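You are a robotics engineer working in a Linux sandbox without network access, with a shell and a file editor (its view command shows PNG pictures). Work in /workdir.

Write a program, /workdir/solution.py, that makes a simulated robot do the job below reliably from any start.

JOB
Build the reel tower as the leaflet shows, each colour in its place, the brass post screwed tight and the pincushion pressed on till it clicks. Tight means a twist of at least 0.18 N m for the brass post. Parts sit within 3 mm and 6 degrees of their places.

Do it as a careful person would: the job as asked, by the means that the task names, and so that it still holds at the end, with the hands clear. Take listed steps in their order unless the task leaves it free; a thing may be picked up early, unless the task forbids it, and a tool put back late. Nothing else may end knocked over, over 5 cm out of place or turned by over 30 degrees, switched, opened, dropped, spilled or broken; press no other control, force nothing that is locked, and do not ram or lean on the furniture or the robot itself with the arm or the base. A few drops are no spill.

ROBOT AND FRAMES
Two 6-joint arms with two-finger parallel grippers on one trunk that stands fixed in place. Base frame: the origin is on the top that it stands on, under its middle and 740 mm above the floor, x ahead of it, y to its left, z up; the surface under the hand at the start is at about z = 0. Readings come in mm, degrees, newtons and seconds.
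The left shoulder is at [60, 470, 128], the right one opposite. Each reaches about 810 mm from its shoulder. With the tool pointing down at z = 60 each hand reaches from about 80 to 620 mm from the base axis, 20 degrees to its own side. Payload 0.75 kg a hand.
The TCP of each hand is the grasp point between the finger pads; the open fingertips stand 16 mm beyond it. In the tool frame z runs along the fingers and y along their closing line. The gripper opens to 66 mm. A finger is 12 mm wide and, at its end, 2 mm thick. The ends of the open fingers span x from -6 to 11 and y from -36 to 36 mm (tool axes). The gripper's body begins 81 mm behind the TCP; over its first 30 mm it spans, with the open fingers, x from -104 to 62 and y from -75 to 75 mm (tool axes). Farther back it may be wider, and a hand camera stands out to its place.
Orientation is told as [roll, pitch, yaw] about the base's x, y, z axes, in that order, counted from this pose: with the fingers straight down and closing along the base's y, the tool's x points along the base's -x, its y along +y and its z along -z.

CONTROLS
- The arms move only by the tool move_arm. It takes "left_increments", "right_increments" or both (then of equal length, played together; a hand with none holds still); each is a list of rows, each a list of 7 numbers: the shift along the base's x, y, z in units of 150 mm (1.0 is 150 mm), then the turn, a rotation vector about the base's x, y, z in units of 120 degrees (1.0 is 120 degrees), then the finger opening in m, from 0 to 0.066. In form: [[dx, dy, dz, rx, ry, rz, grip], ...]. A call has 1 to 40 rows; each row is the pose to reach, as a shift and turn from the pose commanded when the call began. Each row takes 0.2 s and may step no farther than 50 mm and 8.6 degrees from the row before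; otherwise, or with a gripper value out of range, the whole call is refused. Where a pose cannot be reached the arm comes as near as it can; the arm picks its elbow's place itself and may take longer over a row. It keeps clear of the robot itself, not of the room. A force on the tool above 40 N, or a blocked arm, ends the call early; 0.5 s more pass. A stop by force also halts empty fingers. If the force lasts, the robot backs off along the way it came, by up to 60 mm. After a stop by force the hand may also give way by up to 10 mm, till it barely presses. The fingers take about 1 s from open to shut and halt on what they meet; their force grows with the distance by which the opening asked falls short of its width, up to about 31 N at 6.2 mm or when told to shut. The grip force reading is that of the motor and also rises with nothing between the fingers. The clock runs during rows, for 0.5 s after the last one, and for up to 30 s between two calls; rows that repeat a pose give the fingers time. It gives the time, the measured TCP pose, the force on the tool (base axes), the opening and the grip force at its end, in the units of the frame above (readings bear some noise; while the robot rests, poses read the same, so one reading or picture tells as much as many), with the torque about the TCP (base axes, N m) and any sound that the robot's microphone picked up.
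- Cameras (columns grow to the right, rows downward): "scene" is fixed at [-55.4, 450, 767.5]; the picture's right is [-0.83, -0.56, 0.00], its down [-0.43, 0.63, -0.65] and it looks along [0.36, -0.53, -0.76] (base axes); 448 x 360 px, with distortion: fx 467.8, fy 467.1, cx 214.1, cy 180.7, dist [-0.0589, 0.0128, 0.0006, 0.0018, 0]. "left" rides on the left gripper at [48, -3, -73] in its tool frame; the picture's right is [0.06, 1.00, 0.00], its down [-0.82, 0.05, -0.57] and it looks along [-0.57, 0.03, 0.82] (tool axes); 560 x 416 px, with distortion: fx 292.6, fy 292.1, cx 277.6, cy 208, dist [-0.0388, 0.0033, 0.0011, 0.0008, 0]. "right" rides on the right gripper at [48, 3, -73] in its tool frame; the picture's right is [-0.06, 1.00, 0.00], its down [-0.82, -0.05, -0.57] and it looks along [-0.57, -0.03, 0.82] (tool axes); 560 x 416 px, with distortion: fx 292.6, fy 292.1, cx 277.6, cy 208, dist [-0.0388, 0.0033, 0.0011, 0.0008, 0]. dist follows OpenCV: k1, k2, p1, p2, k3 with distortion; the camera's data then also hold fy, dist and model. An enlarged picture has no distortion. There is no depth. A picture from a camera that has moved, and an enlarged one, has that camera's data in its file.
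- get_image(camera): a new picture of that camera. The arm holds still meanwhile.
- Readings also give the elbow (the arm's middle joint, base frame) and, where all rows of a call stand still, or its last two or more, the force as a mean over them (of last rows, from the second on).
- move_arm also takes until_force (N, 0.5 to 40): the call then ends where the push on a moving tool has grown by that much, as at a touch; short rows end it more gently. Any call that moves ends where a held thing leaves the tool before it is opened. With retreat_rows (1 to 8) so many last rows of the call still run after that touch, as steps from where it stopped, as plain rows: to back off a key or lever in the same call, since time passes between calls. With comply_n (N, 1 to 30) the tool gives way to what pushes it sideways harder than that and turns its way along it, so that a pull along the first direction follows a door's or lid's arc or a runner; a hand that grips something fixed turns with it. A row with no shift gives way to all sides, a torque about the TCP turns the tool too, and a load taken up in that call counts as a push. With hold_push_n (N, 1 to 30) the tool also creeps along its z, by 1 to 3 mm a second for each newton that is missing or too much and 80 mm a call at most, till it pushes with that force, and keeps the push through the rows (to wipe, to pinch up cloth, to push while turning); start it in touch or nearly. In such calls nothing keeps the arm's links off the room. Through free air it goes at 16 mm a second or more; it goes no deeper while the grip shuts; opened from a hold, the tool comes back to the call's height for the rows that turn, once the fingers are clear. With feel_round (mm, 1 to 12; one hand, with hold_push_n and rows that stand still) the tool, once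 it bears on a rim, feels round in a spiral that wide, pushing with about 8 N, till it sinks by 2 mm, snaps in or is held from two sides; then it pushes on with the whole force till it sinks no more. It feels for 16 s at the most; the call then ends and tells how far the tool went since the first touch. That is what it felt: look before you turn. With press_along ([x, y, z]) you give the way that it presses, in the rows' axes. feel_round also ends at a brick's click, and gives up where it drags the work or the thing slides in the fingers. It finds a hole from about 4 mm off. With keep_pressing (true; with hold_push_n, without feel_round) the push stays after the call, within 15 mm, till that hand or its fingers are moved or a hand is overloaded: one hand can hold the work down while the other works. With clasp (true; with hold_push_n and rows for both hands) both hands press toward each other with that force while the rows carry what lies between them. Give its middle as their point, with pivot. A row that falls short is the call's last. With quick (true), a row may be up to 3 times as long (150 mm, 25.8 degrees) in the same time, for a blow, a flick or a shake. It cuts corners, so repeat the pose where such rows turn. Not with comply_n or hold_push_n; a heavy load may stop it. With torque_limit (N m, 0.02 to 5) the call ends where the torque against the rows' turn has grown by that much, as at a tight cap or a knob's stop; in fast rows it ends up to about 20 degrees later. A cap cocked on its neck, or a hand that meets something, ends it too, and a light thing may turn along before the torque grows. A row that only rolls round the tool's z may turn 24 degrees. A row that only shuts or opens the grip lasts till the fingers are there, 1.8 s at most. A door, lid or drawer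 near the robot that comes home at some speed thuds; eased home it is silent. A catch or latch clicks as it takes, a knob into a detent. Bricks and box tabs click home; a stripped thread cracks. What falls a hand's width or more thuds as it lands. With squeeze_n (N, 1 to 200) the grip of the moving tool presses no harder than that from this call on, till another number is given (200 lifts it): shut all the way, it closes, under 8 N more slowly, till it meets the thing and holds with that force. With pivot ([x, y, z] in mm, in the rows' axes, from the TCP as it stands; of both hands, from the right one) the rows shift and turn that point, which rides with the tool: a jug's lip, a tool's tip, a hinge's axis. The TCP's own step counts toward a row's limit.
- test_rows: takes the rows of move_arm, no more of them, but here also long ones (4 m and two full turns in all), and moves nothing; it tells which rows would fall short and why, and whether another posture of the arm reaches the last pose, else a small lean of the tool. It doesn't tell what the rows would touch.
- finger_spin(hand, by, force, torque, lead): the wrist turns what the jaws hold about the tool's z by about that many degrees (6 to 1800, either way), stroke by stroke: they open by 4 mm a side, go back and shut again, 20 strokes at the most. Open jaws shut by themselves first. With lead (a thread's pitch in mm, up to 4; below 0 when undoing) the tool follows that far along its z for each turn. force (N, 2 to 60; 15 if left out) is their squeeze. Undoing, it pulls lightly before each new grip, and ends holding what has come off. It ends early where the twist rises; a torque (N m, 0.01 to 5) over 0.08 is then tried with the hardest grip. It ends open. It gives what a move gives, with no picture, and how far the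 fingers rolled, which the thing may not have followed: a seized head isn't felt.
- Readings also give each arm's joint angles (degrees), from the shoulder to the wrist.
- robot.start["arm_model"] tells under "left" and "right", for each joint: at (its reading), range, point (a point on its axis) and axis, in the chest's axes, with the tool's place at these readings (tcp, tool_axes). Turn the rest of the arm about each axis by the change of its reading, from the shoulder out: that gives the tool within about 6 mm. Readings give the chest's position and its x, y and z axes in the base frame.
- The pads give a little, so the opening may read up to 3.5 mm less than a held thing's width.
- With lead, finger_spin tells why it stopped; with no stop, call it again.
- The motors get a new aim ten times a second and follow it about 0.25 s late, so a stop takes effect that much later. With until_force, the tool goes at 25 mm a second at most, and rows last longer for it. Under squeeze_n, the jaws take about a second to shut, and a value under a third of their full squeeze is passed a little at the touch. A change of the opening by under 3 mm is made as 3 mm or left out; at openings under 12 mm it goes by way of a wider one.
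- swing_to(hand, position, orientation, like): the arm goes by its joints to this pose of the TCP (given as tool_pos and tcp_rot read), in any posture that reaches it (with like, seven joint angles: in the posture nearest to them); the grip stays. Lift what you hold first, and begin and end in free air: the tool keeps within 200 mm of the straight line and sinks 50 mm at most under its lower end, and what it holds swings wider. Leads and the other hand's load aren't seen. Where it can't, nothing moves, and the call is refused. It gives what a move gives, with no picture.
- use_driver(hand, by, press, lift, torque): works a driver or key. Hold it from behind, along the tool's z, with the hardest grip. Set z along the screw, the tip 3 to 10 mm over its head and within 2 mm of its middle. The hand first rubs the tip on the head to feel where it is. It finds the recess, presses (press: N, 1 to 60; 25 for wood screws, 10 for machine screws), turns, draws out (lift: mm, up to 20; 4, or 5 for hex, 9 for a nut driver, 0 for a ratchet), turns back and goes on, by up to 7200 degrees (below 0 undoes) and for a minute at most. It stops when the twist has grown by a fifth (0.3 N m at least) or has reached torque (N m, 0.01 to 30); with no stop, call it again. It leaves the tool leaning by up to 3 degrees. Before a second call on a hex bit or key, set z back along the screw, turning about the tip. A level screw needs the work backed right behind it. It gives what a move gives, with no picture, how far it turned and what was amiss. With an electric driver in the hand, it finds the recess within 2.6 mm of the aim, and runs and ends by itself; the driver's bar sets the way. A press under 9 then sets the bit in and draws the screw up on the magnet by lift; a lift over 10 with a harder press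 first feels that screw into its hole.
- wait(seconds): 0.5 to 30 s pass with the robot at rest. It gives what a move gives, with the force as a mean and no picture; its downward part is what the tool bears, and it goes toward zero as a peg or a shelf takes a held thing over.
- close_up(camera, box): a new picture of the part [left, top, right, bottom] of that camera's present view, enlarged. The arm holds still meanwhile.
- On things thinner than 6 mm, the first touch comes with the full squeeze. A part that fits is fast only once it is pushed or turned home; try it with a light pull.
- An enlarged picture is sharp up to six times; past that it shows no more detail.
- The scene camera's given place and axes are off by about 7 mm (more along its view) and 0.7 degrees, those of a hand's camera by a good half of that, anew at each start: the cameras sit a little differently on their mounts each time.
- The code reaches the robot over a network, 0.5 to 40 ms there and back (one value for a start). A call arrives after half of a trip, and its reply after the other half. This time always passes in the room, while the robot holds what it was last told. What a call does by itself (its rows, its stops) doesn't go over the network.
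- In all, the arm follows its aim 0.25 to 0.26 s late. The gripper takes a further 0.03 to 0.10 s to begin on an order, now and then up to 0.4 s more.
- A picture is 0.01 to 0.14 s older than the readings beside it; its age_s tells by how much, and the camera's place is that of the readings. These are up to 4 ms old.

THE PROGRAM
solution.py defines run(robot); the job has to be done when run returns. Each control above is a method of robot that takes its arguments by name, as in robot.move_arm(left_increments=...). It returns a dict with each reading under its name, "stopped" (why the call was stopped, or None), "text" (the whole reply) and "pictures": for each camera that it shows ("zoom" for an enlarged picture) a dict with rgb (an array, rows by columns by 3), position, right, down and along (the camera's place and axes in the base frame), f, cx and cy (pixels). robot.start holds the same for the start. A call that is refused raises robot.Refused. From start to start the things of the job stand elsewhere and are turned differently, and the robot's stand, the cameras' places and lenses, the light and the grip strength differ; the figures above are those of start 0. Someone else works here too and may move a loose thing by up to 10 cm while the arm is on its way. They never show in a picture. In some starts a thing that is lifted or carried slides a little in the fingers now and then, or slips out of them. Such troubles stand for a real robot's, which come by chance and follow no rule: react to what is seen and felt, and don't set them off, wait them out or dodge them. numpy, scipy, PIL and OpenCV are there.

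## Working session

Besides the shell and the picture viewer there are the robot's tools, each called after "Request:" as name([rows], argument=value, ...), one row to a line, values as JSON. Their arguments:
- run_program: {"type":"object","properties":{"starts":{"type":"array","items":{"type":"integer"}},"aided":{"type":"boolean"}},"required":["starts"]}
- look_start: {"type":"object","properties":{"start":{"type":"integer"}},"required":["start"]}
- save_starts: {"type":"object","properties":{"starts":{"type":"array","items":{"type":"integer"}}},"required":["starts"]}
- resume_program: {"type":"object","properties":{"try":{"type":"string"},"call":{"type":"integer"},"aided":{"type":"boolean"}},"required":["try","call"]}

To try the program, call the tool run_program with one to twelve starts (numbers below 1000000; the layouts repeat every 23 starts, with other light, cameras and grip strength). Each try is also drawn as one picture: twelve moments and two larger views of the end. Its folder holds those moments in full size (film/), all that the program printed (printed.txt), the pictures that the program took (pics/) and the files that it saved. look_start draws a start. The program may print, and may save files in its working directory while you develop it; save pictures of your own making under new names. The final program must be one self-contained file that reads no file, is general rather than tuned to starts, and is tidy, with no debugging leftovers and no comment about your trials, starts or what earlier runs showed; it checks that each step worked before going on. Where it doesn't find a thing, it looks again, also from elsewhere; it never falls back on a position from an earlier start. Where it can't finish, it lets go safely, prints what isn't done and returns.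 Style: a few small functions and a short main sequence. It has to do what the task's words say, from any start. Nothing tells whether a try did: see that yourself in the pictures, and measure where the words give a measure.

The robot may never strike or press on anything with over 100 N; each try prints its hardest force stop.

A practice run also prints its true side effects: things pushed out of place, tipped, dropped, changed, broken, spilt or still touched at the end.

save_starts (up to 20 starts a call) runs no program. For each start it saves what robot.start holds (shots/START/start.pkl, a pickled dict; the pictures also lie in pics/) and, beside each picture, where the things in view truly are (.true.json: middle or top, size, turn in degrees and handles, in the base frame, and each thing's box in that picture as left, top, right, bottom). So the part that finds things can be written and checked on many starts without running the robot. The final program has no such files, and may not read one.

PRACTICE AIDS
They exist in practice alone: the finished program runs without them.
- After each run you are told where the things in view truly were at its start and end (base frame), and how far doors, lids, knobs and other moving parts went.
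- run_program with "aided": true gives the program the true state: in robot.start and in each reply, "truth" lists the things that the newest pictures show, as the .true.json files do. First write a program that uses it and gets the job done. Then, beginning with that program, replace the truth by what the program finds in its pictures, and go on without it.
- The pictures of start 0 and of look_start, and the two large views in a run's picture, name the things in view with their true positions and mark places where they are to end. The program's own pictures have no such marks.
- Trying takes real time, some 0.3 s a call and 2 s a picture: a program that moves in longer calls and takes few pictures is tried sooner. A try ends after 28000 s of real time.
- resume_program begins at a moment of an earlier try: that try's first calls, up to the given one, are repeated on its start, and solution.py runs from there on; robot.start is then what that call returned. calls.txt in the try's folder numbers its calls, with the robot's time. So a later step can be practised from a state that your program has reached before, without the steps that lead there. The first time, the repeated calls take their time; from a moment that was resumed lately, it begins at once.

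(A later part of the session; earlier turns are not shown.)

```bash
cd /workdir && wc -l src/*.py dev/*.py && cat build.sh && cat src/a_geometry.py src/b_shapes.py
```

```text
    96 src/a_geometry.py
   294 src/b_shapes.py
   134 src/c_camera.py
   151 src/c_search.py
   266 src/d_arm.py
   232 src/e_bench.py
   216 src/f_looking.py
   172 src/g_handling.py
   163 src/h_main.py
    17 dev/a1.py
    35 dev/a2.py
    37 dev/a3.py
    23 dev/a4.py
    20 dev/a5.py
    19 dev/a6.py
    62 dev/common.py
    34 dev/exp1.py
    44 dev/exp2.py
    50 dev/exp3.py
    37 dev/exp4.py
    23 dev/exp5.py
    19 dev/exp6.py
     9 dev/exp7.py
    36 dev/fit0.py
    13 dev/g1.py
     7 dev/g2.py
     8 dev/g3.py
     8 dev/g4.py
    43 dev/geo.py
    34 dev/kin.py
    31 dev/off.py
    63 dev/pfit.py
    11 dev/plan0.py
    22 dev/rec.py
     4 dev/sub.py
    17 dev/t1.py
    26 dev/t2.py
    26 dev/t3.py
    48 dev/util.py
  2550 total
#!/bin/bash
# usage: build.sh extra.py...   (development build)
cat src/[a-y]_*.py dev/rec.py "$@" > solution.py
python3 -m py_compile solution.py
"""Builds the reel tower of the leaflet with two soft arms and their hand cameras.

Lengths are in mm and angles in degrees. A pose is a 4 x 4 matrix in the base frame.
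"""
import contextlib
import dataclasses
import functools
import itertools

import cv2
import numpy as np
from scipy.ndimage import gaussian_filter1d
from scipy.optimize import least_squares
from scipy.spatial import ConvexHull, KDTree
from scipy.spatial.transform import Rotation

X, Y, Z = np.eye(3)
TOOL_DOWN = np.diag([-1., 1, -1])


class Trouble(Exception):
    """A step did not work out."""


# ------------------------------------------------------------------ geometry

def turn(vector):
    """Rotation matrix of a rotation vector."""
    return Rotation.from_rotvec(np.array(vector, float), degrees=True).as_matrix()


def turn_vector(matrix):
    return Rotation.from_matrix(matrix).as_rotvec(degrees=True)


def pose(place=(0, 0, 0), rotation=np.eye(3)):
    matrix = np.eye(4)
    matrix[:3, :3], matrix[:3, 3] = rotation, place
    return matrix


def moved(frame, points):
    return np.asarray(points) @ frame[:3, :3].T + frame[:3, 3]


def nudged(frame, change):
    """The pose shifted by change[:3] and turned about its own origin by change[3:]."""
    return pose(frame[:3, 3] + change[:3], turn(change[3:]) @ frame[:3, :3])


def shifted(frame, shift):
    return pose(frame[:3, 3] + shift, frame[:3, :3])


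def difference(start, end):
    """The change that nudges one pose into another."""
    return np.r_[end[:3, 3] - start[:3, 3], turn_vector(end[:3, :3] @ start[:3, :3].T)]


def unit(vectors):
    return vectors / (np.linalg.norm(vectors, axis=-1, keepdims=True) + 1e-12)


def heading(angles):
    """Level unit vectors at these angles from x."""
    angles = np.radians(angles)
    return np.stack([np.cos(angles), np.sin(angles), 0 * angles], -1)


def bearing(vector):
    return np.degrees(np.arctan2(vector[1], vector[0]))


def angle_between(first, second):
    return np.degrees(np.arccos(np.clip(unit(first) @ unit(second), -1, 1)))


def axes(along, across):
    """Rotation whose z is `along` and whose y is as near as can be to `across`."""
    along = unit(np.asarray(along, float))
    first = unit(np.cross(across, along))
    return np.column_stack([first, np.cross(along, first), along])


def spun(frame, angle):
    return frame @ pose(rotation=turn(angle * Z))


def turned_like(frame, model, symmetry):
    """A pose, turned about its axis as far toward a model's turn as the symmetry allows."""
    upright = Rotation.align_vectors([frame[:3, 2]], [model[:3, 2]])[0].as_matrix()
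    angle = bearing(upright @ model[:3, 0] @ frame[:3, :3])
    return spun(frame, angle if symmetry < 120 else symmetry * round(angle / symmetry))


inverse, length = np.linalg.inv, np.linalg.norm


# ------------------------------------------------------------------ shapes

def ring(radius, height, centre=(0, 0), count=24):
    return radius * heading(np.arange(count) * 360 / count) + [*centre, height]


def flat(corners, height):
    return np.c_[corners, np.full(len(corners), height)]


def box_corners(*spans):
    return np.array(list(itertools.product(*spans)), float)


class Shape:
    """Convex pieces for hiding and bumping, and the lines that a camera sees on them."""

    def __init__(self):
        self.planes, self.pieces, self.corners, self.cones = [], [], np.zeros((0, 3)), []
        self.points, self.tangents, self.skin, self.normals = (np.zeros((0, 3)) for _ in range(4))

    def solid(self, corners, spacing=4.):
        hull = ConvexHull(corners)
        self.planes.append(np.unique(hull.equations.round(5), axis=0))
        self.pieces.append(corners[hull.vertices])
        self.corners = np.vstack(self.pieces)
        if spacing:
            triangles, random = corners[hull.simplices], np.random.default_rng(0)
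            areas = length(np.cross(triangles[:, 1] - triangles[:, 0], triangles[:, 2] - triangles[:, 0]), axis=1)
            chosen = random.choice(len(areas), int(hull.area / spacing ** 2) + 1, p=areas / areas.sum())
            self.skin = np.r_[self.skin, np.einsum("ij,ijk->ik", random.dirichlet([1, 1, 1], len(chosen)), triangles[chosen])]
            self.normals = np.r_[self.normals, hull.equations[chosen, :3]]
        return self

    def turned(self, *profile, outlined=True):
        """A convex turned piece from its (radius, height) profile."""
        self.cones += list(zip(profile, profile[1:])) if outlined else []
        return self.solid(np.vstack([ring(radius, height) for radius, height in profile]))

    def prism(self, corners, low, high, spacing=4.):
        return self.solid(np.r_[flat(corners, low), flat(corners, high)], spacing)

    def line(self, points, tangents):
        self.points, self.tangents = np.r_[self.points, points], np.r_[self.tangents, unit(tangents)]
        return self

    def circle(self, radius, height, centre=(0, 0)):
        points = ring(radius, height, centre, int(np.clip(3 * radius, 20, 120)))
        return self.line(points, np.cross(Z, points - [*centre, height]))

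    def edges(self, corners, closed=True, spacing=2.):
        for start, end in list(zip(corners, np.roll(corners, -1, 0)))[:None if closed else -1]:
            count = int(length(end - start) / spacing)
            steps = (np.arange(count)[:, None] + 1) / (count + 1)
            self.line(start + steps * (end - start), np.tile(end - start, (count, 1)))
        return self

    def lines_from(self, eye):
        """Points and tangents of the lines, with the outlines of turned pieces as this eye sees them."""
        points, tangents = [self.points], [self.tangents]
        for (low_radius, low), (high_radius, high) in self.cones:
            cosine = (low_radius + (high_radius - low_radius) * (eye[2] - low) / (high - low)) / (length(eye[:2]) + 1e-6)
            if abs(cosine) < .97:
                count = int(abs(high - low) / 1.6) + 1
                steps = (np.arange(count)[:, None] + .5) / count
                for side in heading(bearing(eye) + np.degrees(np.arccos(cosine)) * np.array([1, -1])):
                    start, end = low_radius * side + low * Z, high_radius * side + high * Z
                    points.append(start + steps * (end - start))
                    tangents.append(np.tile(unit(end - start), (count, 1)))
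        return np.vstack(points), np.vstack(tangents)

    def distance(self, points):
        """About how far the points lie outside."""
        return np.min([(points @ planes[:, :3].T + planes[:, 3]).max(-1) for planes in self.planes], 0)

    def hides(self, eye, points):
        """Which of the points lie behind or inside, as seen from the eye."""
        hidden = np.zeros(len(points), bool)
        if not self.planes:
            return hidden
        middle, rays = self.corners.mean(0), points - eye
        nearest = eye + rays * (rays @ (middle - eye) / (rays ** 2).sum(1)).clip(0, 1)[:, None]
        near = length(nearest - middle, axis=1) < length(self.corners - middle, axis=1).max()
        points = points[near]
        for planes in self.planes if near.any() else []:
            height = points @ planes[:, :3].T + planes[:, 3] + .12
            slope = (eye - points) @ planes[:, :3].T + 1e-9
            crossing = -height / slope
            enters, leaves = np.where(slope < 0, crossing, 0).max(1), np.where(slope > 0, crossing, 1).min(1)
            hidden[near] |= np.maximum(enters, 0) < np.minimum(leaves, 1)
        return hidden


def fingers(opening, margin=0.):
    """The two fingers in the tool's frame, grown by a margin."""
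    shape = Shape()
    sections = [(16, -1.5, 10.5, 0, 2.5), (-22, -19, 18, 1.5, 19), (-48, -30, 30, 3, 28), (-62, -31, 31, 4, 29)]
    for side in (1, -1):
        shape.solid(np.vstack([box_corners((back - margin, front + margin),
                                           (side * (opening / 2 + inner - margin), side * (opening / 2 + outer + margin)),
                                           [height + margin]) for height, back, front, inner, outer in sections]), 0)
    return shape


def triangle(side, corner):
    """Corners of a triangle with cut corners, one of them on x; its sides and cuts lie that far from the middle."""
    half = (side - corner / 2) / np.sin(np.radians(60))
    return np.array([(corner * heading(angle) + sign * half * heading(angle + 90))[:2]
                     for angle in (0, 120, 240) for sign in (-1, 1)])


SOCKET, TENON = triangle(6.2, 10), triangle(5.8, 9.4)
FOOT_HOLES, TIER_HOLES = 66.3 * heading(np.arange(5) * 72.), 37 * heading(np.arange(3) * 120.)
MAT, MAT_TOP, FOOT_HEIGHT = np.array([[-125, -390], [205, 390]]), 9., 26.
RACK_HOLES = box_corners((-27.5, 27.5), (-72, -24, 24, 72), [0])


def foot_shape():
    """The round foot; its origin is the middle of its top, and its diamond lies toward -x."""
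    shape = Shape().turned((85.05, -FOOT_HEIGHT), (85.05, 0), outlined=False).circle(85.05, 0).edges(flat(SOCKET, 0))
    for hole in FOOT_HOLES:
        shape.circle(4.2, 0, hole[:2])
    return shape.edges(flat([(-61.65, 0), (-69.25, 12.7), (-76.85, 0), (-69.25, -12.7)], 0))


def slab_shape(half_x, half_y, height, hole_radius, holes):
    """The rack for the pegs, or the small block beside it."""
    corners = np.array([(1, 1), (-1, 1), (-1, -1), (1, -1)]) * [half_x, half_y]
    shape = Shape().prism(corners, 0, height).edges(flat(corners, height)).edges(flat(corners, 0))
    for hole in holes:
        shape.circle(hole_radius, height, hole[:2])
    return shape


def mat_shape():
    """The edges of the mat, about the foot that is fixed on it."""
    shape = Shape()
    for inset, height in (0, -FOOT_HEIGHT - MAT_TOP), (0, -FOOT_HEIGHT), (4, -FOOT_HEIGHT):
        low, high = MAT + [[inset], [-inset]]
        shape.edges(flat([low, (high[0], low[1]), high, (low[0], high[1])], height))
    return shape


def peg_shape():
    return Shape().turned((2.8, 0), (4, 1.3), (4, 60.7), (2.8, 62)).circle(3.2, .2).circle(3.2, 61.8)


def reel_shape():
    shape = Shape().turned((13, 0), (13, 3)).turned((12.2, 3), (12.2, 41)).turned((13, 41), (13, 44))
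    for radius, height in [(13, .4), (11.85, 0), (5.4, 0), (12.25, 3)]:
        shape.circle(radius, height).circle(radius, 44 - height)
    return shape


def column_shape():
    shape = Shape().turned((15, 13), (15, 21), (12.5, 25)).turned((12.5, 25), (12.5, 76))
    shape.turned((12.5, 76), (15, 80), (15, 88)).turned((2.95, 101.5), (2.95, 113.8), (2, 115))
    for radius, height in [(15, 13), (15, 21), (12.5, 25), (15, 80), (15, 88), (2, 115)]:
        shape.circle(radius, height)
    for low, high in (0, 13), (88, 101.5):
        shape.prism(TENON, low, high).edges(flat(TENON, low + .2)).edges(flat(TENON, high - .2))
        for corner in TENON:
            shape.edges(np.array([[*corner, low], [*corner, high]]), closed=False)
    return shape


def tier_shape():
    shape = Shape().turned((20, 0), (20, 14), outlined=False).edges(flat(SOCKET, 14))
    for hole in TIER_HOLES:
        arc = hole + 15 * heading(bearing(hole) + np.linspace(-90, 90, 19))
        roots = arc[[0, -1]] - .64 * hole
        shape.prism(np.r_[arc, roots][:, :2], 0, 14).circle(4.2, 14, hole[:2])
        for level in (0 * Z, 14 * Z):
            shape.line(arc + level, np.cross(Z, arc - hole))
            for side in (0, -1):
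                shape.edges(np.array([roots[side], arc[side]]) + level, closed=False)
    return shape


def post_shape():
    shape = Shape().turned((11, 0), (11, 16), (7, 20)).turned((7, 20), (7, 30)).turned((7, 30), (11, 34))
    shape.turned((13, 34), (13, 52)).turned((4, 52), (4, 59), (3, 60))
    for radius, height in [(3.8, 0), (11, 0), (11, 16), (13, 34), (13, 52), (3, 60)]:
        shape.circle(radius, height)
    return shape


def cushion_shape():
    dome = [(19.9 * np.cos(angle) ** .8, 17 + 14 * np.sin(angle)) for angle in np.radians(np.arange(-10, 81, 6))]
    return Shape().turned((20, 0), (20, 12.5)).circle(20, 0).circle(20, 12.5).turned(*dome)


@functools.cache
def hand_shape(opening):
    """Fingers, rail, both camera housings and wrist."""
    shape = fingers(opening)
    for spans in [((-35, 35), (-77, 77), (-125, -74)), ((-112, -30), (-26, 26), (-140, -85)),
                  ((30, 64), (-12, 12), (-98, -72)), ((-38, 38), (-38, 38), (-240, -125))]:
        shape.solid(box_corners(*spans), 0)
    return shape


def tilted(place, azimuth=0, tilt=0):
    """A tool pose that points down and leans toward an azimuth; at a positive tilt the camera is underneath."""
    return pose(place, turn(azimuth * Z) @ turn(-tilt * Y) @ TOOL_DOWN)


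@dataclasses.dataclass(eq=False)
class Kind:
    """What parts of one make have in common."""
    shape: Shape
    grips: list = ()          # tool poses in the part's frame
    lying_grips: list = ()    # more of them, for a part on its side
    step: int = 15            # a grip may go round the part's axis by multiples of this
    symmetry: int = 15        # the part is the same after a turn of this much
    reversible: bool = False  # both ends are alike
    flat: bool = False        # it does not lie on its side, and things may lie on it
    weight: float = .1        # N

    def middle(self):
        return (self.shape.corners[:, 2].min() + self.shape.corners[:, 2].max()) / 2 * Z

    def width(self, grip):
        """How wide the part is between the pads."""
        points = moved(inverse(grip), self.shape.skin)
        return 2 * abs(points[(abs(points[:, 0] - 4.5) < 8) & (abs(points[:, 2] - 8) < 9), 1]).max(initial=0)

    def flip(self):
        """Turns the part end for end."""
        return pose(2 * self.middle, turn(180 * X))

    def radius(self):
        return length(self.shape.corners - self.middle, axis=1).max()


def grips_at(place, azimuth=0, pad=(3, 0, 9), tilts=(0, 12, 24, 34, 44, 54, -24, -36, -46, -56)):
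    """Tool poses that put this point of the pads at a place."""
    return [tilted(place, azimuth, tilt) @ inverse(pose(pad)) for tilt in tilts]


def cross_grips(heights, depth, tilts=(90, 72, 108, -90, -72, -108)):
    """Grips across a part at these heights, in which the fingertips reach only so far past its axis."""
    grips = [grip for height in heights for grip in grips_at(height * Z, tilts=tilts)]
    ways = [np.sign(grip[0, 2]) * X for grip in grips]
    return [shifted(grip, way * (depth - (moved(grip, [(-1.5, 0, 16), (10.5, 0, 16)]) @ way).max())) for grip, way in zip(grips, ways)]


FOOT = Kind(foot_shape(), symmetry=72, flat=True)
MAT_EDGES = mat_shape()
RACK = Kind(slab_shape(42, 86.5, 12.5, 4.6, RACK_HOLES), symmetry=180, flat=True)
BLOCK = Kind(slab_shape(20.5, 20.5, 14, 10.5, [0 * X]), symmetry=90, flat=True)
PEG = Kind(peg_shape(), grips_at(44 * Z), cross_grips([44], 4.5, (54, 64, -56, -66)) + cross_grips([14, 31], 4.5),
           reversible=True, weight=0)
REEL = Kind(reel_shape(), grips_at(27 * Z), cross_grips([12, 22], 8) + [pose(22 * Z, axes(-X, Z)) @ pose([-4.5, 0, -14])],
            reversible=True)
COLUMN = Kind(column_shape(), grips_at(83 * Z), cross_grips([17, 35, 55, 83], 8), symmetry=120, weight=.3)
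TIER = Kind(tier_shape(), grips_at((31, 0, 7.5), 180, (4, 0, 11.5)) + grips_at((31, 0, 7.5), 0, (4, 0, 11.5)),
            step=120, symmetry=120, flat=True)
POST = Kind(post_shape(), grips_at(42 * Z), cross_grips([40, 10], 7), weight=1.6)
CUSHION = Kind(cushion_shape(), grips_at(8 * Z, 0, (3, 0, 11)))


@dataclasses.dataclass(eq=False)
class Part:
    name: str
    kind: Kind
    colour: str
    frame: np.ndarray = None  # None while it is not known
    last: np.ndarray = None   # where it was before that
    loose: bool = True

    def forget(self):
        if self.frame is not None:
            self.last, self.frame = self.middle, None

    @property
    def middle(self):
        return moved(self.frame, self.kind.middle)

    @property
    def lying(self):
        return abs(self.frame[2, 2]) < .7

    @property
    def corners(self):
        return moved(self.frame, self.kind.shape.corners)

    def distance(self, points):
        return self.kind.shape.distance(moved(inverse(self.frame), points))
```

```bash
cd /workdir && cat src/c_camera.py src/c_search.py
```

```text
# ------------------------------------------------------------------ pictures

class View:
    """A picture with the calibrated pose of its camera."""

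    def __init__(self, picture, frame, occluders=(), grey=None):
        self.rgb, self.grey = picture["rgb"].astype(np.float32), grey
        self.frame, self.eye, self.occluders = frame, frame[:3, 3], list(occluders)
        self.focal = np.array([picture["f"], picture.get("fy", picture["f"])])
        self.middle = np.array([picture["cx"], picture["cy"]])
        self.distortion = np.array(picture.get("dist", np.zeros(5)), float)
        self.size = np.array(self.rgb.shape[1::-1])

    def move(self, correction):
        self.frame = correction @ self.frame
        self.eye, self.occluders = self.frame[:3, 3], [(shape, correction @ frame) for shape, frame in self.occluders]

    def project(self, points):
        local = (points - self.eye) @ self.frame[:3, :3]
        a, b = (local[..., k] / np.maximum(local[..., 2], 1) for k in (0, 1))
        a, b = np.clip(a, -2, 2), np.clip(b, -2, 2)
        k1, k2, p1, p2, _ = self.distortion
        square = a * a + b * b
        gain = 1 + k1 * square + k2 * square ** 2
        return self.middle + self.focal * np.stack([a * gain + 2 * p1 * a * b + p2 * (square + 2 * a * a),
                                                    b * gain + 2 * p2 * a * b + p1 * (square + 2 * b * b)], -1)

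    def hit(self, pixels, height):
        """Where the rays through these pixels come down to a height."""
        flat_ = (pixels - self.middle) / self.focal
        flat_ = flat_ * (1 - self.distortion[0] * (flat_ ** 2).sum(-1, keepdims=True))
        rays = flat_ @ self.frame[:3, :2].T + self.frame[:3, 2]
        return self.eye + rays * (height - self.eye[2]) / np.minimum(rays[..., 2:], -.05)

    def shows(self, pixels, margin=2):
        return ((pixels > margin) & (pixels < self.size - 1 - margin)).all(-1)

    def colours(self, pixels):
        grid = pixels.reshape(-1, pixels.shape[-2], 2).astype(np.float32)
        found = cv2.remap(self.rgb, grid, None, cv2.INTER_CUBIC, borderMode=cv2.BORDER_REPLICATE)
        return found.reshape(pixels.shape[:-1] + (3,))

    def scale(self, point):
        """Pixels to the millimetre at a point."""
        return self.focal[0] / max((point - self.eye) @ self.frame[:3, 2], 1)

    def hidden(self, points, others=()):
        hidden = np.zeros(len(points), bool)
        for shape, frame in [*self.occluders, *others]:
            back = inverse(frame)
            hidden |= shape.hides(moved(back, self.eye), moved(back, points))
        return hidden


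class EdgeScan:
    """The edges that a picture shows across the lines of a shape, within `reach` mm of where they should be."""

    STEPS = 30

    def __init__(self, view, shape, frame, reach, others=()):
        points, tangents = shape.lines_from(moved(inverse(frame), view.eye))
        points, tangents = moved(frame, points), tangents @ frame[:3, :3].T
        seen = view.shows(view.project(points)) & ~view.hidden(points, [(shape, frame), *others])
        self.points, tangents = points[seen], tangents[seen]
        self.pixels = view.project(self.points)
        along = unit(view.project(self.points + .1 * tangents) - self.pixels)
        self.across = along[:, ::-1] * [1, -1]
        self.scale = view.scale(frame[:3, 3])
        self.step = max(reach * self.scale / self.STEPS, .4)
        self.slopes = np.stack([((view.project(moved(nudged(pose(frame[:3, 3]), change), self.points - frame[:3, 3]))
                                  - self.pixels) * self.across).sum(1) / (.01 * self.step) for change in .01 * np.eye(6)], 1)
        self.strength, self.place = self.find_edges(view, along) if seen.any() else np.zeros((2, 0, 2 * self.STEPS + 1))

    def find_edges(self, view, along):
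        """For each point and step across its line: how sure an edge is there, and exactly where."""
        steps = np.arange(-self.STEPS, self.STEPS + 1)
        grid = self.pixels[:, None] + self.across[:, None] * (steps * self.step)[:, None]
        spread = np.clip(.35 * self.scale, .7, 4)
        profile = np.mean([view.colours(grid + along[:, None] * spread * k) for k in (-1, -.5, 0, .5, 1)], 0)
        blur = max(.8 / self.step, .8)
        change = gaussian_filter1d(profile, blur, axis=1, order=1) * blur
        slope, contrast = length(change, axis=2), length(change / (profile.clip(0) + 25), axis=2)
        before, after = np.roll(slope, 1, 1), np.roll(slope, -1, 1)
        peak = (slope > before) & (slope >= after) & view.shows(grid, 1) & (abs(steps) < self.STEPS)
        sure = contrast ** 2 / (contrast ** 2 + .035 ** 2) * (.6 + .4 * contrast / (contrast + .1))
        return peak * sure, steps + (before - after) / np.minimum(2 * (before - 2 * slope + after), -1e-6)


def freedom(frame, pivot, spread):
    """The ways in which a pose may be off: by so much along and about the axes of a pivot."""
    directions, lever = pivot[:3, :3].T, frame[:3, 3] - pivot[:3, 3]
    return np.r_[np.c_[directions, np.zeros((3, 3))], np.c_[np.cross(np.radians(directions), lever), directions]].T * spread


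def fit(shape, frame, views, spread, reaches=(6, 2.5, 1), others=()):
    """The pose at which the shape's lines lie on the pictures' edges, and the share of them that do.

    `spread` holds the likely error of `frame`: six numbers, or a matrix whose columns are the ways it may be off.
    """
    ways = np.diag(spread) if np.ndim(spread) == 1 else np.asarray(spread)
    start, amounts, random = frame, np.zeros(ways.shape[1]), np.random.default_rng(0)
    for reach in reaches:
        scans = [EdgeScan(view, shape, frame, reach, others) for view in views]
        strength, place, slopes = (np.vstack([getattr(scan, name) for scan in scans]) for name in ("strength", "place", "slopes"))
        if len(strength) < 10:
            return frame, 0.
        amounts = best_amounts(strength, place, slopes @ ways, amounts, random)
        frame = nudged(start, ways @ amounts)
    scans = [EdgeScan(view, shape, frame, 1, others) for view in views]
    near = [(scan.strength * (abs(scan.place) * scan.step < max(.25 * scan.scale, .8))).max(1) for scan in scans]
    return frame, float(np.mean(np.concatenate(near) > .25)) if sum(map(len, near)) else 0.


def best_amounts(strength, place, slopes, amounts, random):
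    """Searches the scans for the change that puts most points on edges, first at random and then by least squares."""
    steps, rows = EdgeScan.STEPS, np.arange(len(strength))
    identity, change = np.eye(len(amounts)), np.zeros(len(amounts))
    normal = slopes.T @ slopes / len(slopes)
    for width in (5, 3.5, 2.5, 1.7):
        offsets = np.arange(-steps, steps + 1)
        near = (strength[:, :, None] * np.exp(-.5 * ((offsets[:, None] - offsets) / width) ** 2)).max(1)
        scatter = np.linalg.cholesky(inverse(identity + normal / (width ** 2 / 2) ** 2))
        tries = change + random.normal(size=(1200, len(change))) @ scatter.T * random.uniform(0, 1.2, (1200, 1))
        index = (tries @ slopes.T).round().astype(int).clip(-steps, steps) + steps
        scores = near[rows, index].sum(1) - .01 * len(rows) * ((amounts + tries) ** 2).sum(1)
        change = tries[scores.argmax()]
    for width in (2.5, 2, 1.5, 1.5, 1.5):
        weights = strength * np.exp(-.5 * ((place - (slopes @ change)[:, None]) / width) ** 2)
        chosen = weights.argmax(1)
        weights = weights[rows, chosen, None] * slopes / (4 * width ** 2)
        change = np.linalg.solve(weights.T @ slopes + identity, weights.T @ place[rows, chosen] - amounts)
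    return amounts + change


# ------------------------------------------------------------------ searching

# Logarithms of red over green, blue over green and brightness, each against the grey of the mat
TINTS = {"wood": (.18, -.34, .38), "walnut": (.29, -.27, -.2), "brass": (.21, -.75, .06), "velvet": (.7, .01, -.13),
         "red": (.8, -.07, -.1), "orange": (.51, -.65, .14), "yellow": (.16, -.76, .26), "green": (-.17, -.42, -.04),
         "blue": (-.16, .28, -.08), "purple": (.27, .37, 0), "pink": (.46, .11, .32), "white": (.03, -.07, .48)}


def grey_of(views):
    """The colour in which a camera shows the mat: that of the bluest among the middling pixels."""
    colours = np.vstack([view.rgb[:view.size[1] // 2:4, ::4].reshape(-1, 3) for view in views])
    colours = colours[(colours.mean(1) > 45) & (colours.mean(1) < 190)]
    blueness = colours[:, 2] / colours[:, 0]
    return np.median(colours[blueness >= np.percentile(blueness, 70)], 0)


def tint_of(colours, grey):
    logs = np.log(colours.clip(0) / grey + .08)
    return np.stack([logs[..., 0] - logs[..., 1], logs[..., 2] - logs[..., 1], np.log(np.exp(logs).mean(-1))], -1)


def likeness(tints, colour):
    """How like a colour these tints are; its strength varies more than its hue."""
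    red, blue, _ = tint = TINTS[colour]
    gaps = (tints - np.float32(tint)) @ np.float32(turn(bearing(tint) * Z) / [.08 + .17 * np.hypot(red, blue), .08, .4])
    return np.exp(-.5 * (gaps ** 2).sum(-1))


def facing_points(view, shape, frame):
    """Points on those faces of a shape that are turned toward the camera."""
    eye = moved(inverse(frame), view.eye)
    every = len(shape.skin) // 250 + 1
    skin, normals = shape.skin[::every], shape.normals[::every]
    facing = (unit(eye - skin) * normals).sum(1) > .4
    return moved(frame, skin[facing & (shape.distance(skin + .5 * normals) > 0)])


@functools.cache
def resting_poses(kind, uneven):
    """The poses in which such a part can rest at z = 0, with its middle over the origin; it may lean at a step."""
    step = np.degrees(6 / kind.radius)
    turns = [turn(angle * Z) for angle in (np.arange(0, kind.symmetry, step) if kind.flat else [0])]
    if not kind.flat:
        turns += [turn(angle * Z) @ turn(tilt * Y) for angle in np.arange(0, 180 if kind.reversible else 360, step)
                  for tilt in ([90, 73, 107] if uneven and kind.radius < 40 else [90])]
    return [pose(-(rotation @ kind.middle) * [1, 1, 0] - (kind.shape.corners @ rotation[2]).min() * Z, rotation)
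            for rotation in turns]


class Search:
    """Looks through one picture for parts, by the edges and colours that the known parts do not explain."""

    BINS, BORDER = 8, 64

    def __init__(self, view, known):
        self.view, smooth = view, cv2.GaussianBlur(view.rgb, (0, 0), .9)
        self.tints, self.likenesses = tint_of(smooth, view.grey).astype(np.float32), {}
        across, down = (cv2.Sobel(smooth, -1, *way, scale=1 / 8) / (smooth + 25) for way in ((1, 0), (0, 1)))
        squares = (across ** 2).sum(2), (down ** 2).sum(2)
        angle = .5 * np.arctan2(2 * (across * down).sum(2), squares[0] - squares[1])
        self.open, self.explained = np.ones(angle.shape, np.float32), np.zeros((self.BINS, *angle.shape), np.uint8)
        for shape, frame in view.occluders:
            self.cover(shape, frame)
        strength = sum(squares) / (sum(squares) + .03 ** 2) * cv2.erode(self.open, np.ones((5, 5)))
        for part in known:
            self.explain(part.kind.shape, part.frame)
            if part.kind is FOOT:
                self.explain(MAT_EDGES, part.frame)
            elif not part.kind.flat:
                self.cover(part.kind.shape, part.frame)
        # For each direction of an edge: how well each pixel bears one out
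        self.edges = np.array([strength * np.cos(angle - np.float32(k * np.pi / self.BINS)) ** 6
                               * (1 - .7 * cv2.dilate(self.explained[k], np.ones((7, 7)))).astype(np.float32) for k in range(self.BINS)])
        spread = np.array([cv2.dilate(edges, np.ones((3, 3))) for edges in self.edges])
        self.answers = np.pad(spread - .4 * np.roll(spread, self.BINS // 2, 0), [(0, 0)] + 2 * [(self.BORDER, self.BORDER)])

    def cover(self, shape, frame):
        for corners in shape.pieces:
            points = moved(frame, corners)
            if ((points - self.view.eye) @ self.view.frame[:3, 2]).max() > 5:
                cv2.fillConvexPoly(self.open, cv2.convexHull(self.view.project(points).round().astype(np.int32)), 0)

    def lines(self, shape, frame, most):
        """Pixels on the visible lines of a shape, and the directions of the edges there."""
        eye = moved(inverse(frame), self.view.eye)
        points, tangents = (rows[::len(rows) // most + 1] for rows in shape.lines_from(eye))
        seen = ~shape.hides(eye, points)
        pixels = self.view.project(moved(frame, points[seen]))
        along = self.view.project(moved(frame, points[seen] + tangents[seen])) - pixels
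        return pixels, (np.arctan2(along[:, 0], -along[:, 1]) * self.BINS / np.pi).round().astype(int) % self.BINS

    def explain(self, shape, frame):
        pixels, bins = self.lines(shape, frame, 9999)
        shown = self.view.shows(pixels)
        columns, rows = pixels[shown].round().astype(int).T
        self.explained[(bins[shown] + [[-1], [0], [1]]) % self.BINS, rows, columns] = 1

    def colours(self, colour):
        if colour not in self.likenesses:
            self.likenesses[colour] = np.pad(likeness(self.tints, colour) * self.open, self.BORDER)
        return self.likenesses[colour]

    def seeds(self, part, region):
        """Promise and pixel of the spots that have the part's colour and some edges, and are seen from above."""
        size = part.kind.radius * self.view.scale(self.view.hit(self.view.middle * [1, .5], 20)) / 4
        colours, edges = (cv2.resize(image, None, fx=.25, fy=.25, interpolation=cv2.INTER_AREA) for image in
                          (self.colours(part.colour)[self.BORDER:-self.BORDER, self.BORDER:-self.BORDER], self.edges.max(0) ** 3))
        heat = cv2.GaussianBlur(colours, (0, 0), size / 4) * cv2.GaussianBlur(edges * cv2.dilate(colours, None), (0, 0), size / 2.5)
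        pixels = np.indices(heat.shape)[::-1].reshape(2, -1).T * 4 + 1.5
        places = self.view.hit(pixels, 20)
        heat = heat.ravel() * np.interp(unit(self.view.eye - places)[:, 2], [.45, .7], [0, 1])
        heat *= region(places) | region(self.view.hit(pixels, MAT_TOP + part.kind.middle[2]))
        while heat.max() > .002:
            seed = pixels[heat.argmax()]
            yield heat.max(), seed
            heat[length(pixels - seed, axis=1) < 3.4 * size] = 0

    def slide(self, part, frame):
        """Slides a part's picture about; gives the best score and the pose that goes with it."""
        view, shape = self.view, part.kind.shape
        (pixels, bins), middle = self.lines(shape, frame, 260), moved(frame, part.kind.middle)
        reach = int(min((.6 * part.kind.radius + 3) * view.scale(middle), self.BORDER - 2))
        steps = np.arange(-reach, reach + 1, 2)

        def means(maps, spots):
            spots = spots.round().astype(int).clip(reach - self.BORDER, view.size + self.BORDER - reach - 1) + self.BORDER
            return sum(image[row - reach:row + reach + 1:2, column - reach:column + reach + 1:2]
                       for image, (column, row) in zip(maps, spots)) / max(len(spots), 1)

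        inside = view.project(facing_points(view, shape, frame))
        scores = means([self.answers[k] for k in bins], pixels) * (.25 + means(itertools.repeat(self.colours(part.colour)), inside))
        shift = steps[list(np.unravel_index(scores.argmax(), scores.shape))[::-1]]
        return scores.max(), shifted(frame, view.hit(view.project(middle) + shift, middle[2]) - middle)

    def guesses(self, part, seed, level):
        """Scores and rough poses of a part about a pixel; `level` gives the height that it would rest on."""
        place = self.view.hit(seed, 20 + part.kind.middle[2] / 2)
        floor, around = level(place), {level(point) for point in place + ring(part.kind.radius, 0, count=6)}
        frames = [shifted(rest, [*self.view.hit(seed, floor + moved(rest, part.kind.middle)[2])[:2], floor])
                  for rest in resting_poses(part.kind, len(around) > 1)]
        return sorted((self.slide(part, frame) for frame in frames), key=lambda guess: -guess[0])[:2]


def best_guesses(part, searches, region, level, count):
    """Score, rough pose and picture of the best guesses at a part, from so many of the likeliest spots."""
    seeds = [(*seed, search) for search in searches for seed in itertools.islice(search.seeds(part, region), count)]
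    guesses = [(*guess, search.view) for _, seed, search in sorted(seeds, key=lambda seed: -seed[0])[:count]
               for guess in search.guesses(part, seed, level)]
    return sorted(guesses, key=lambda guess: -guess[0])[:count // 3 + 3]
```

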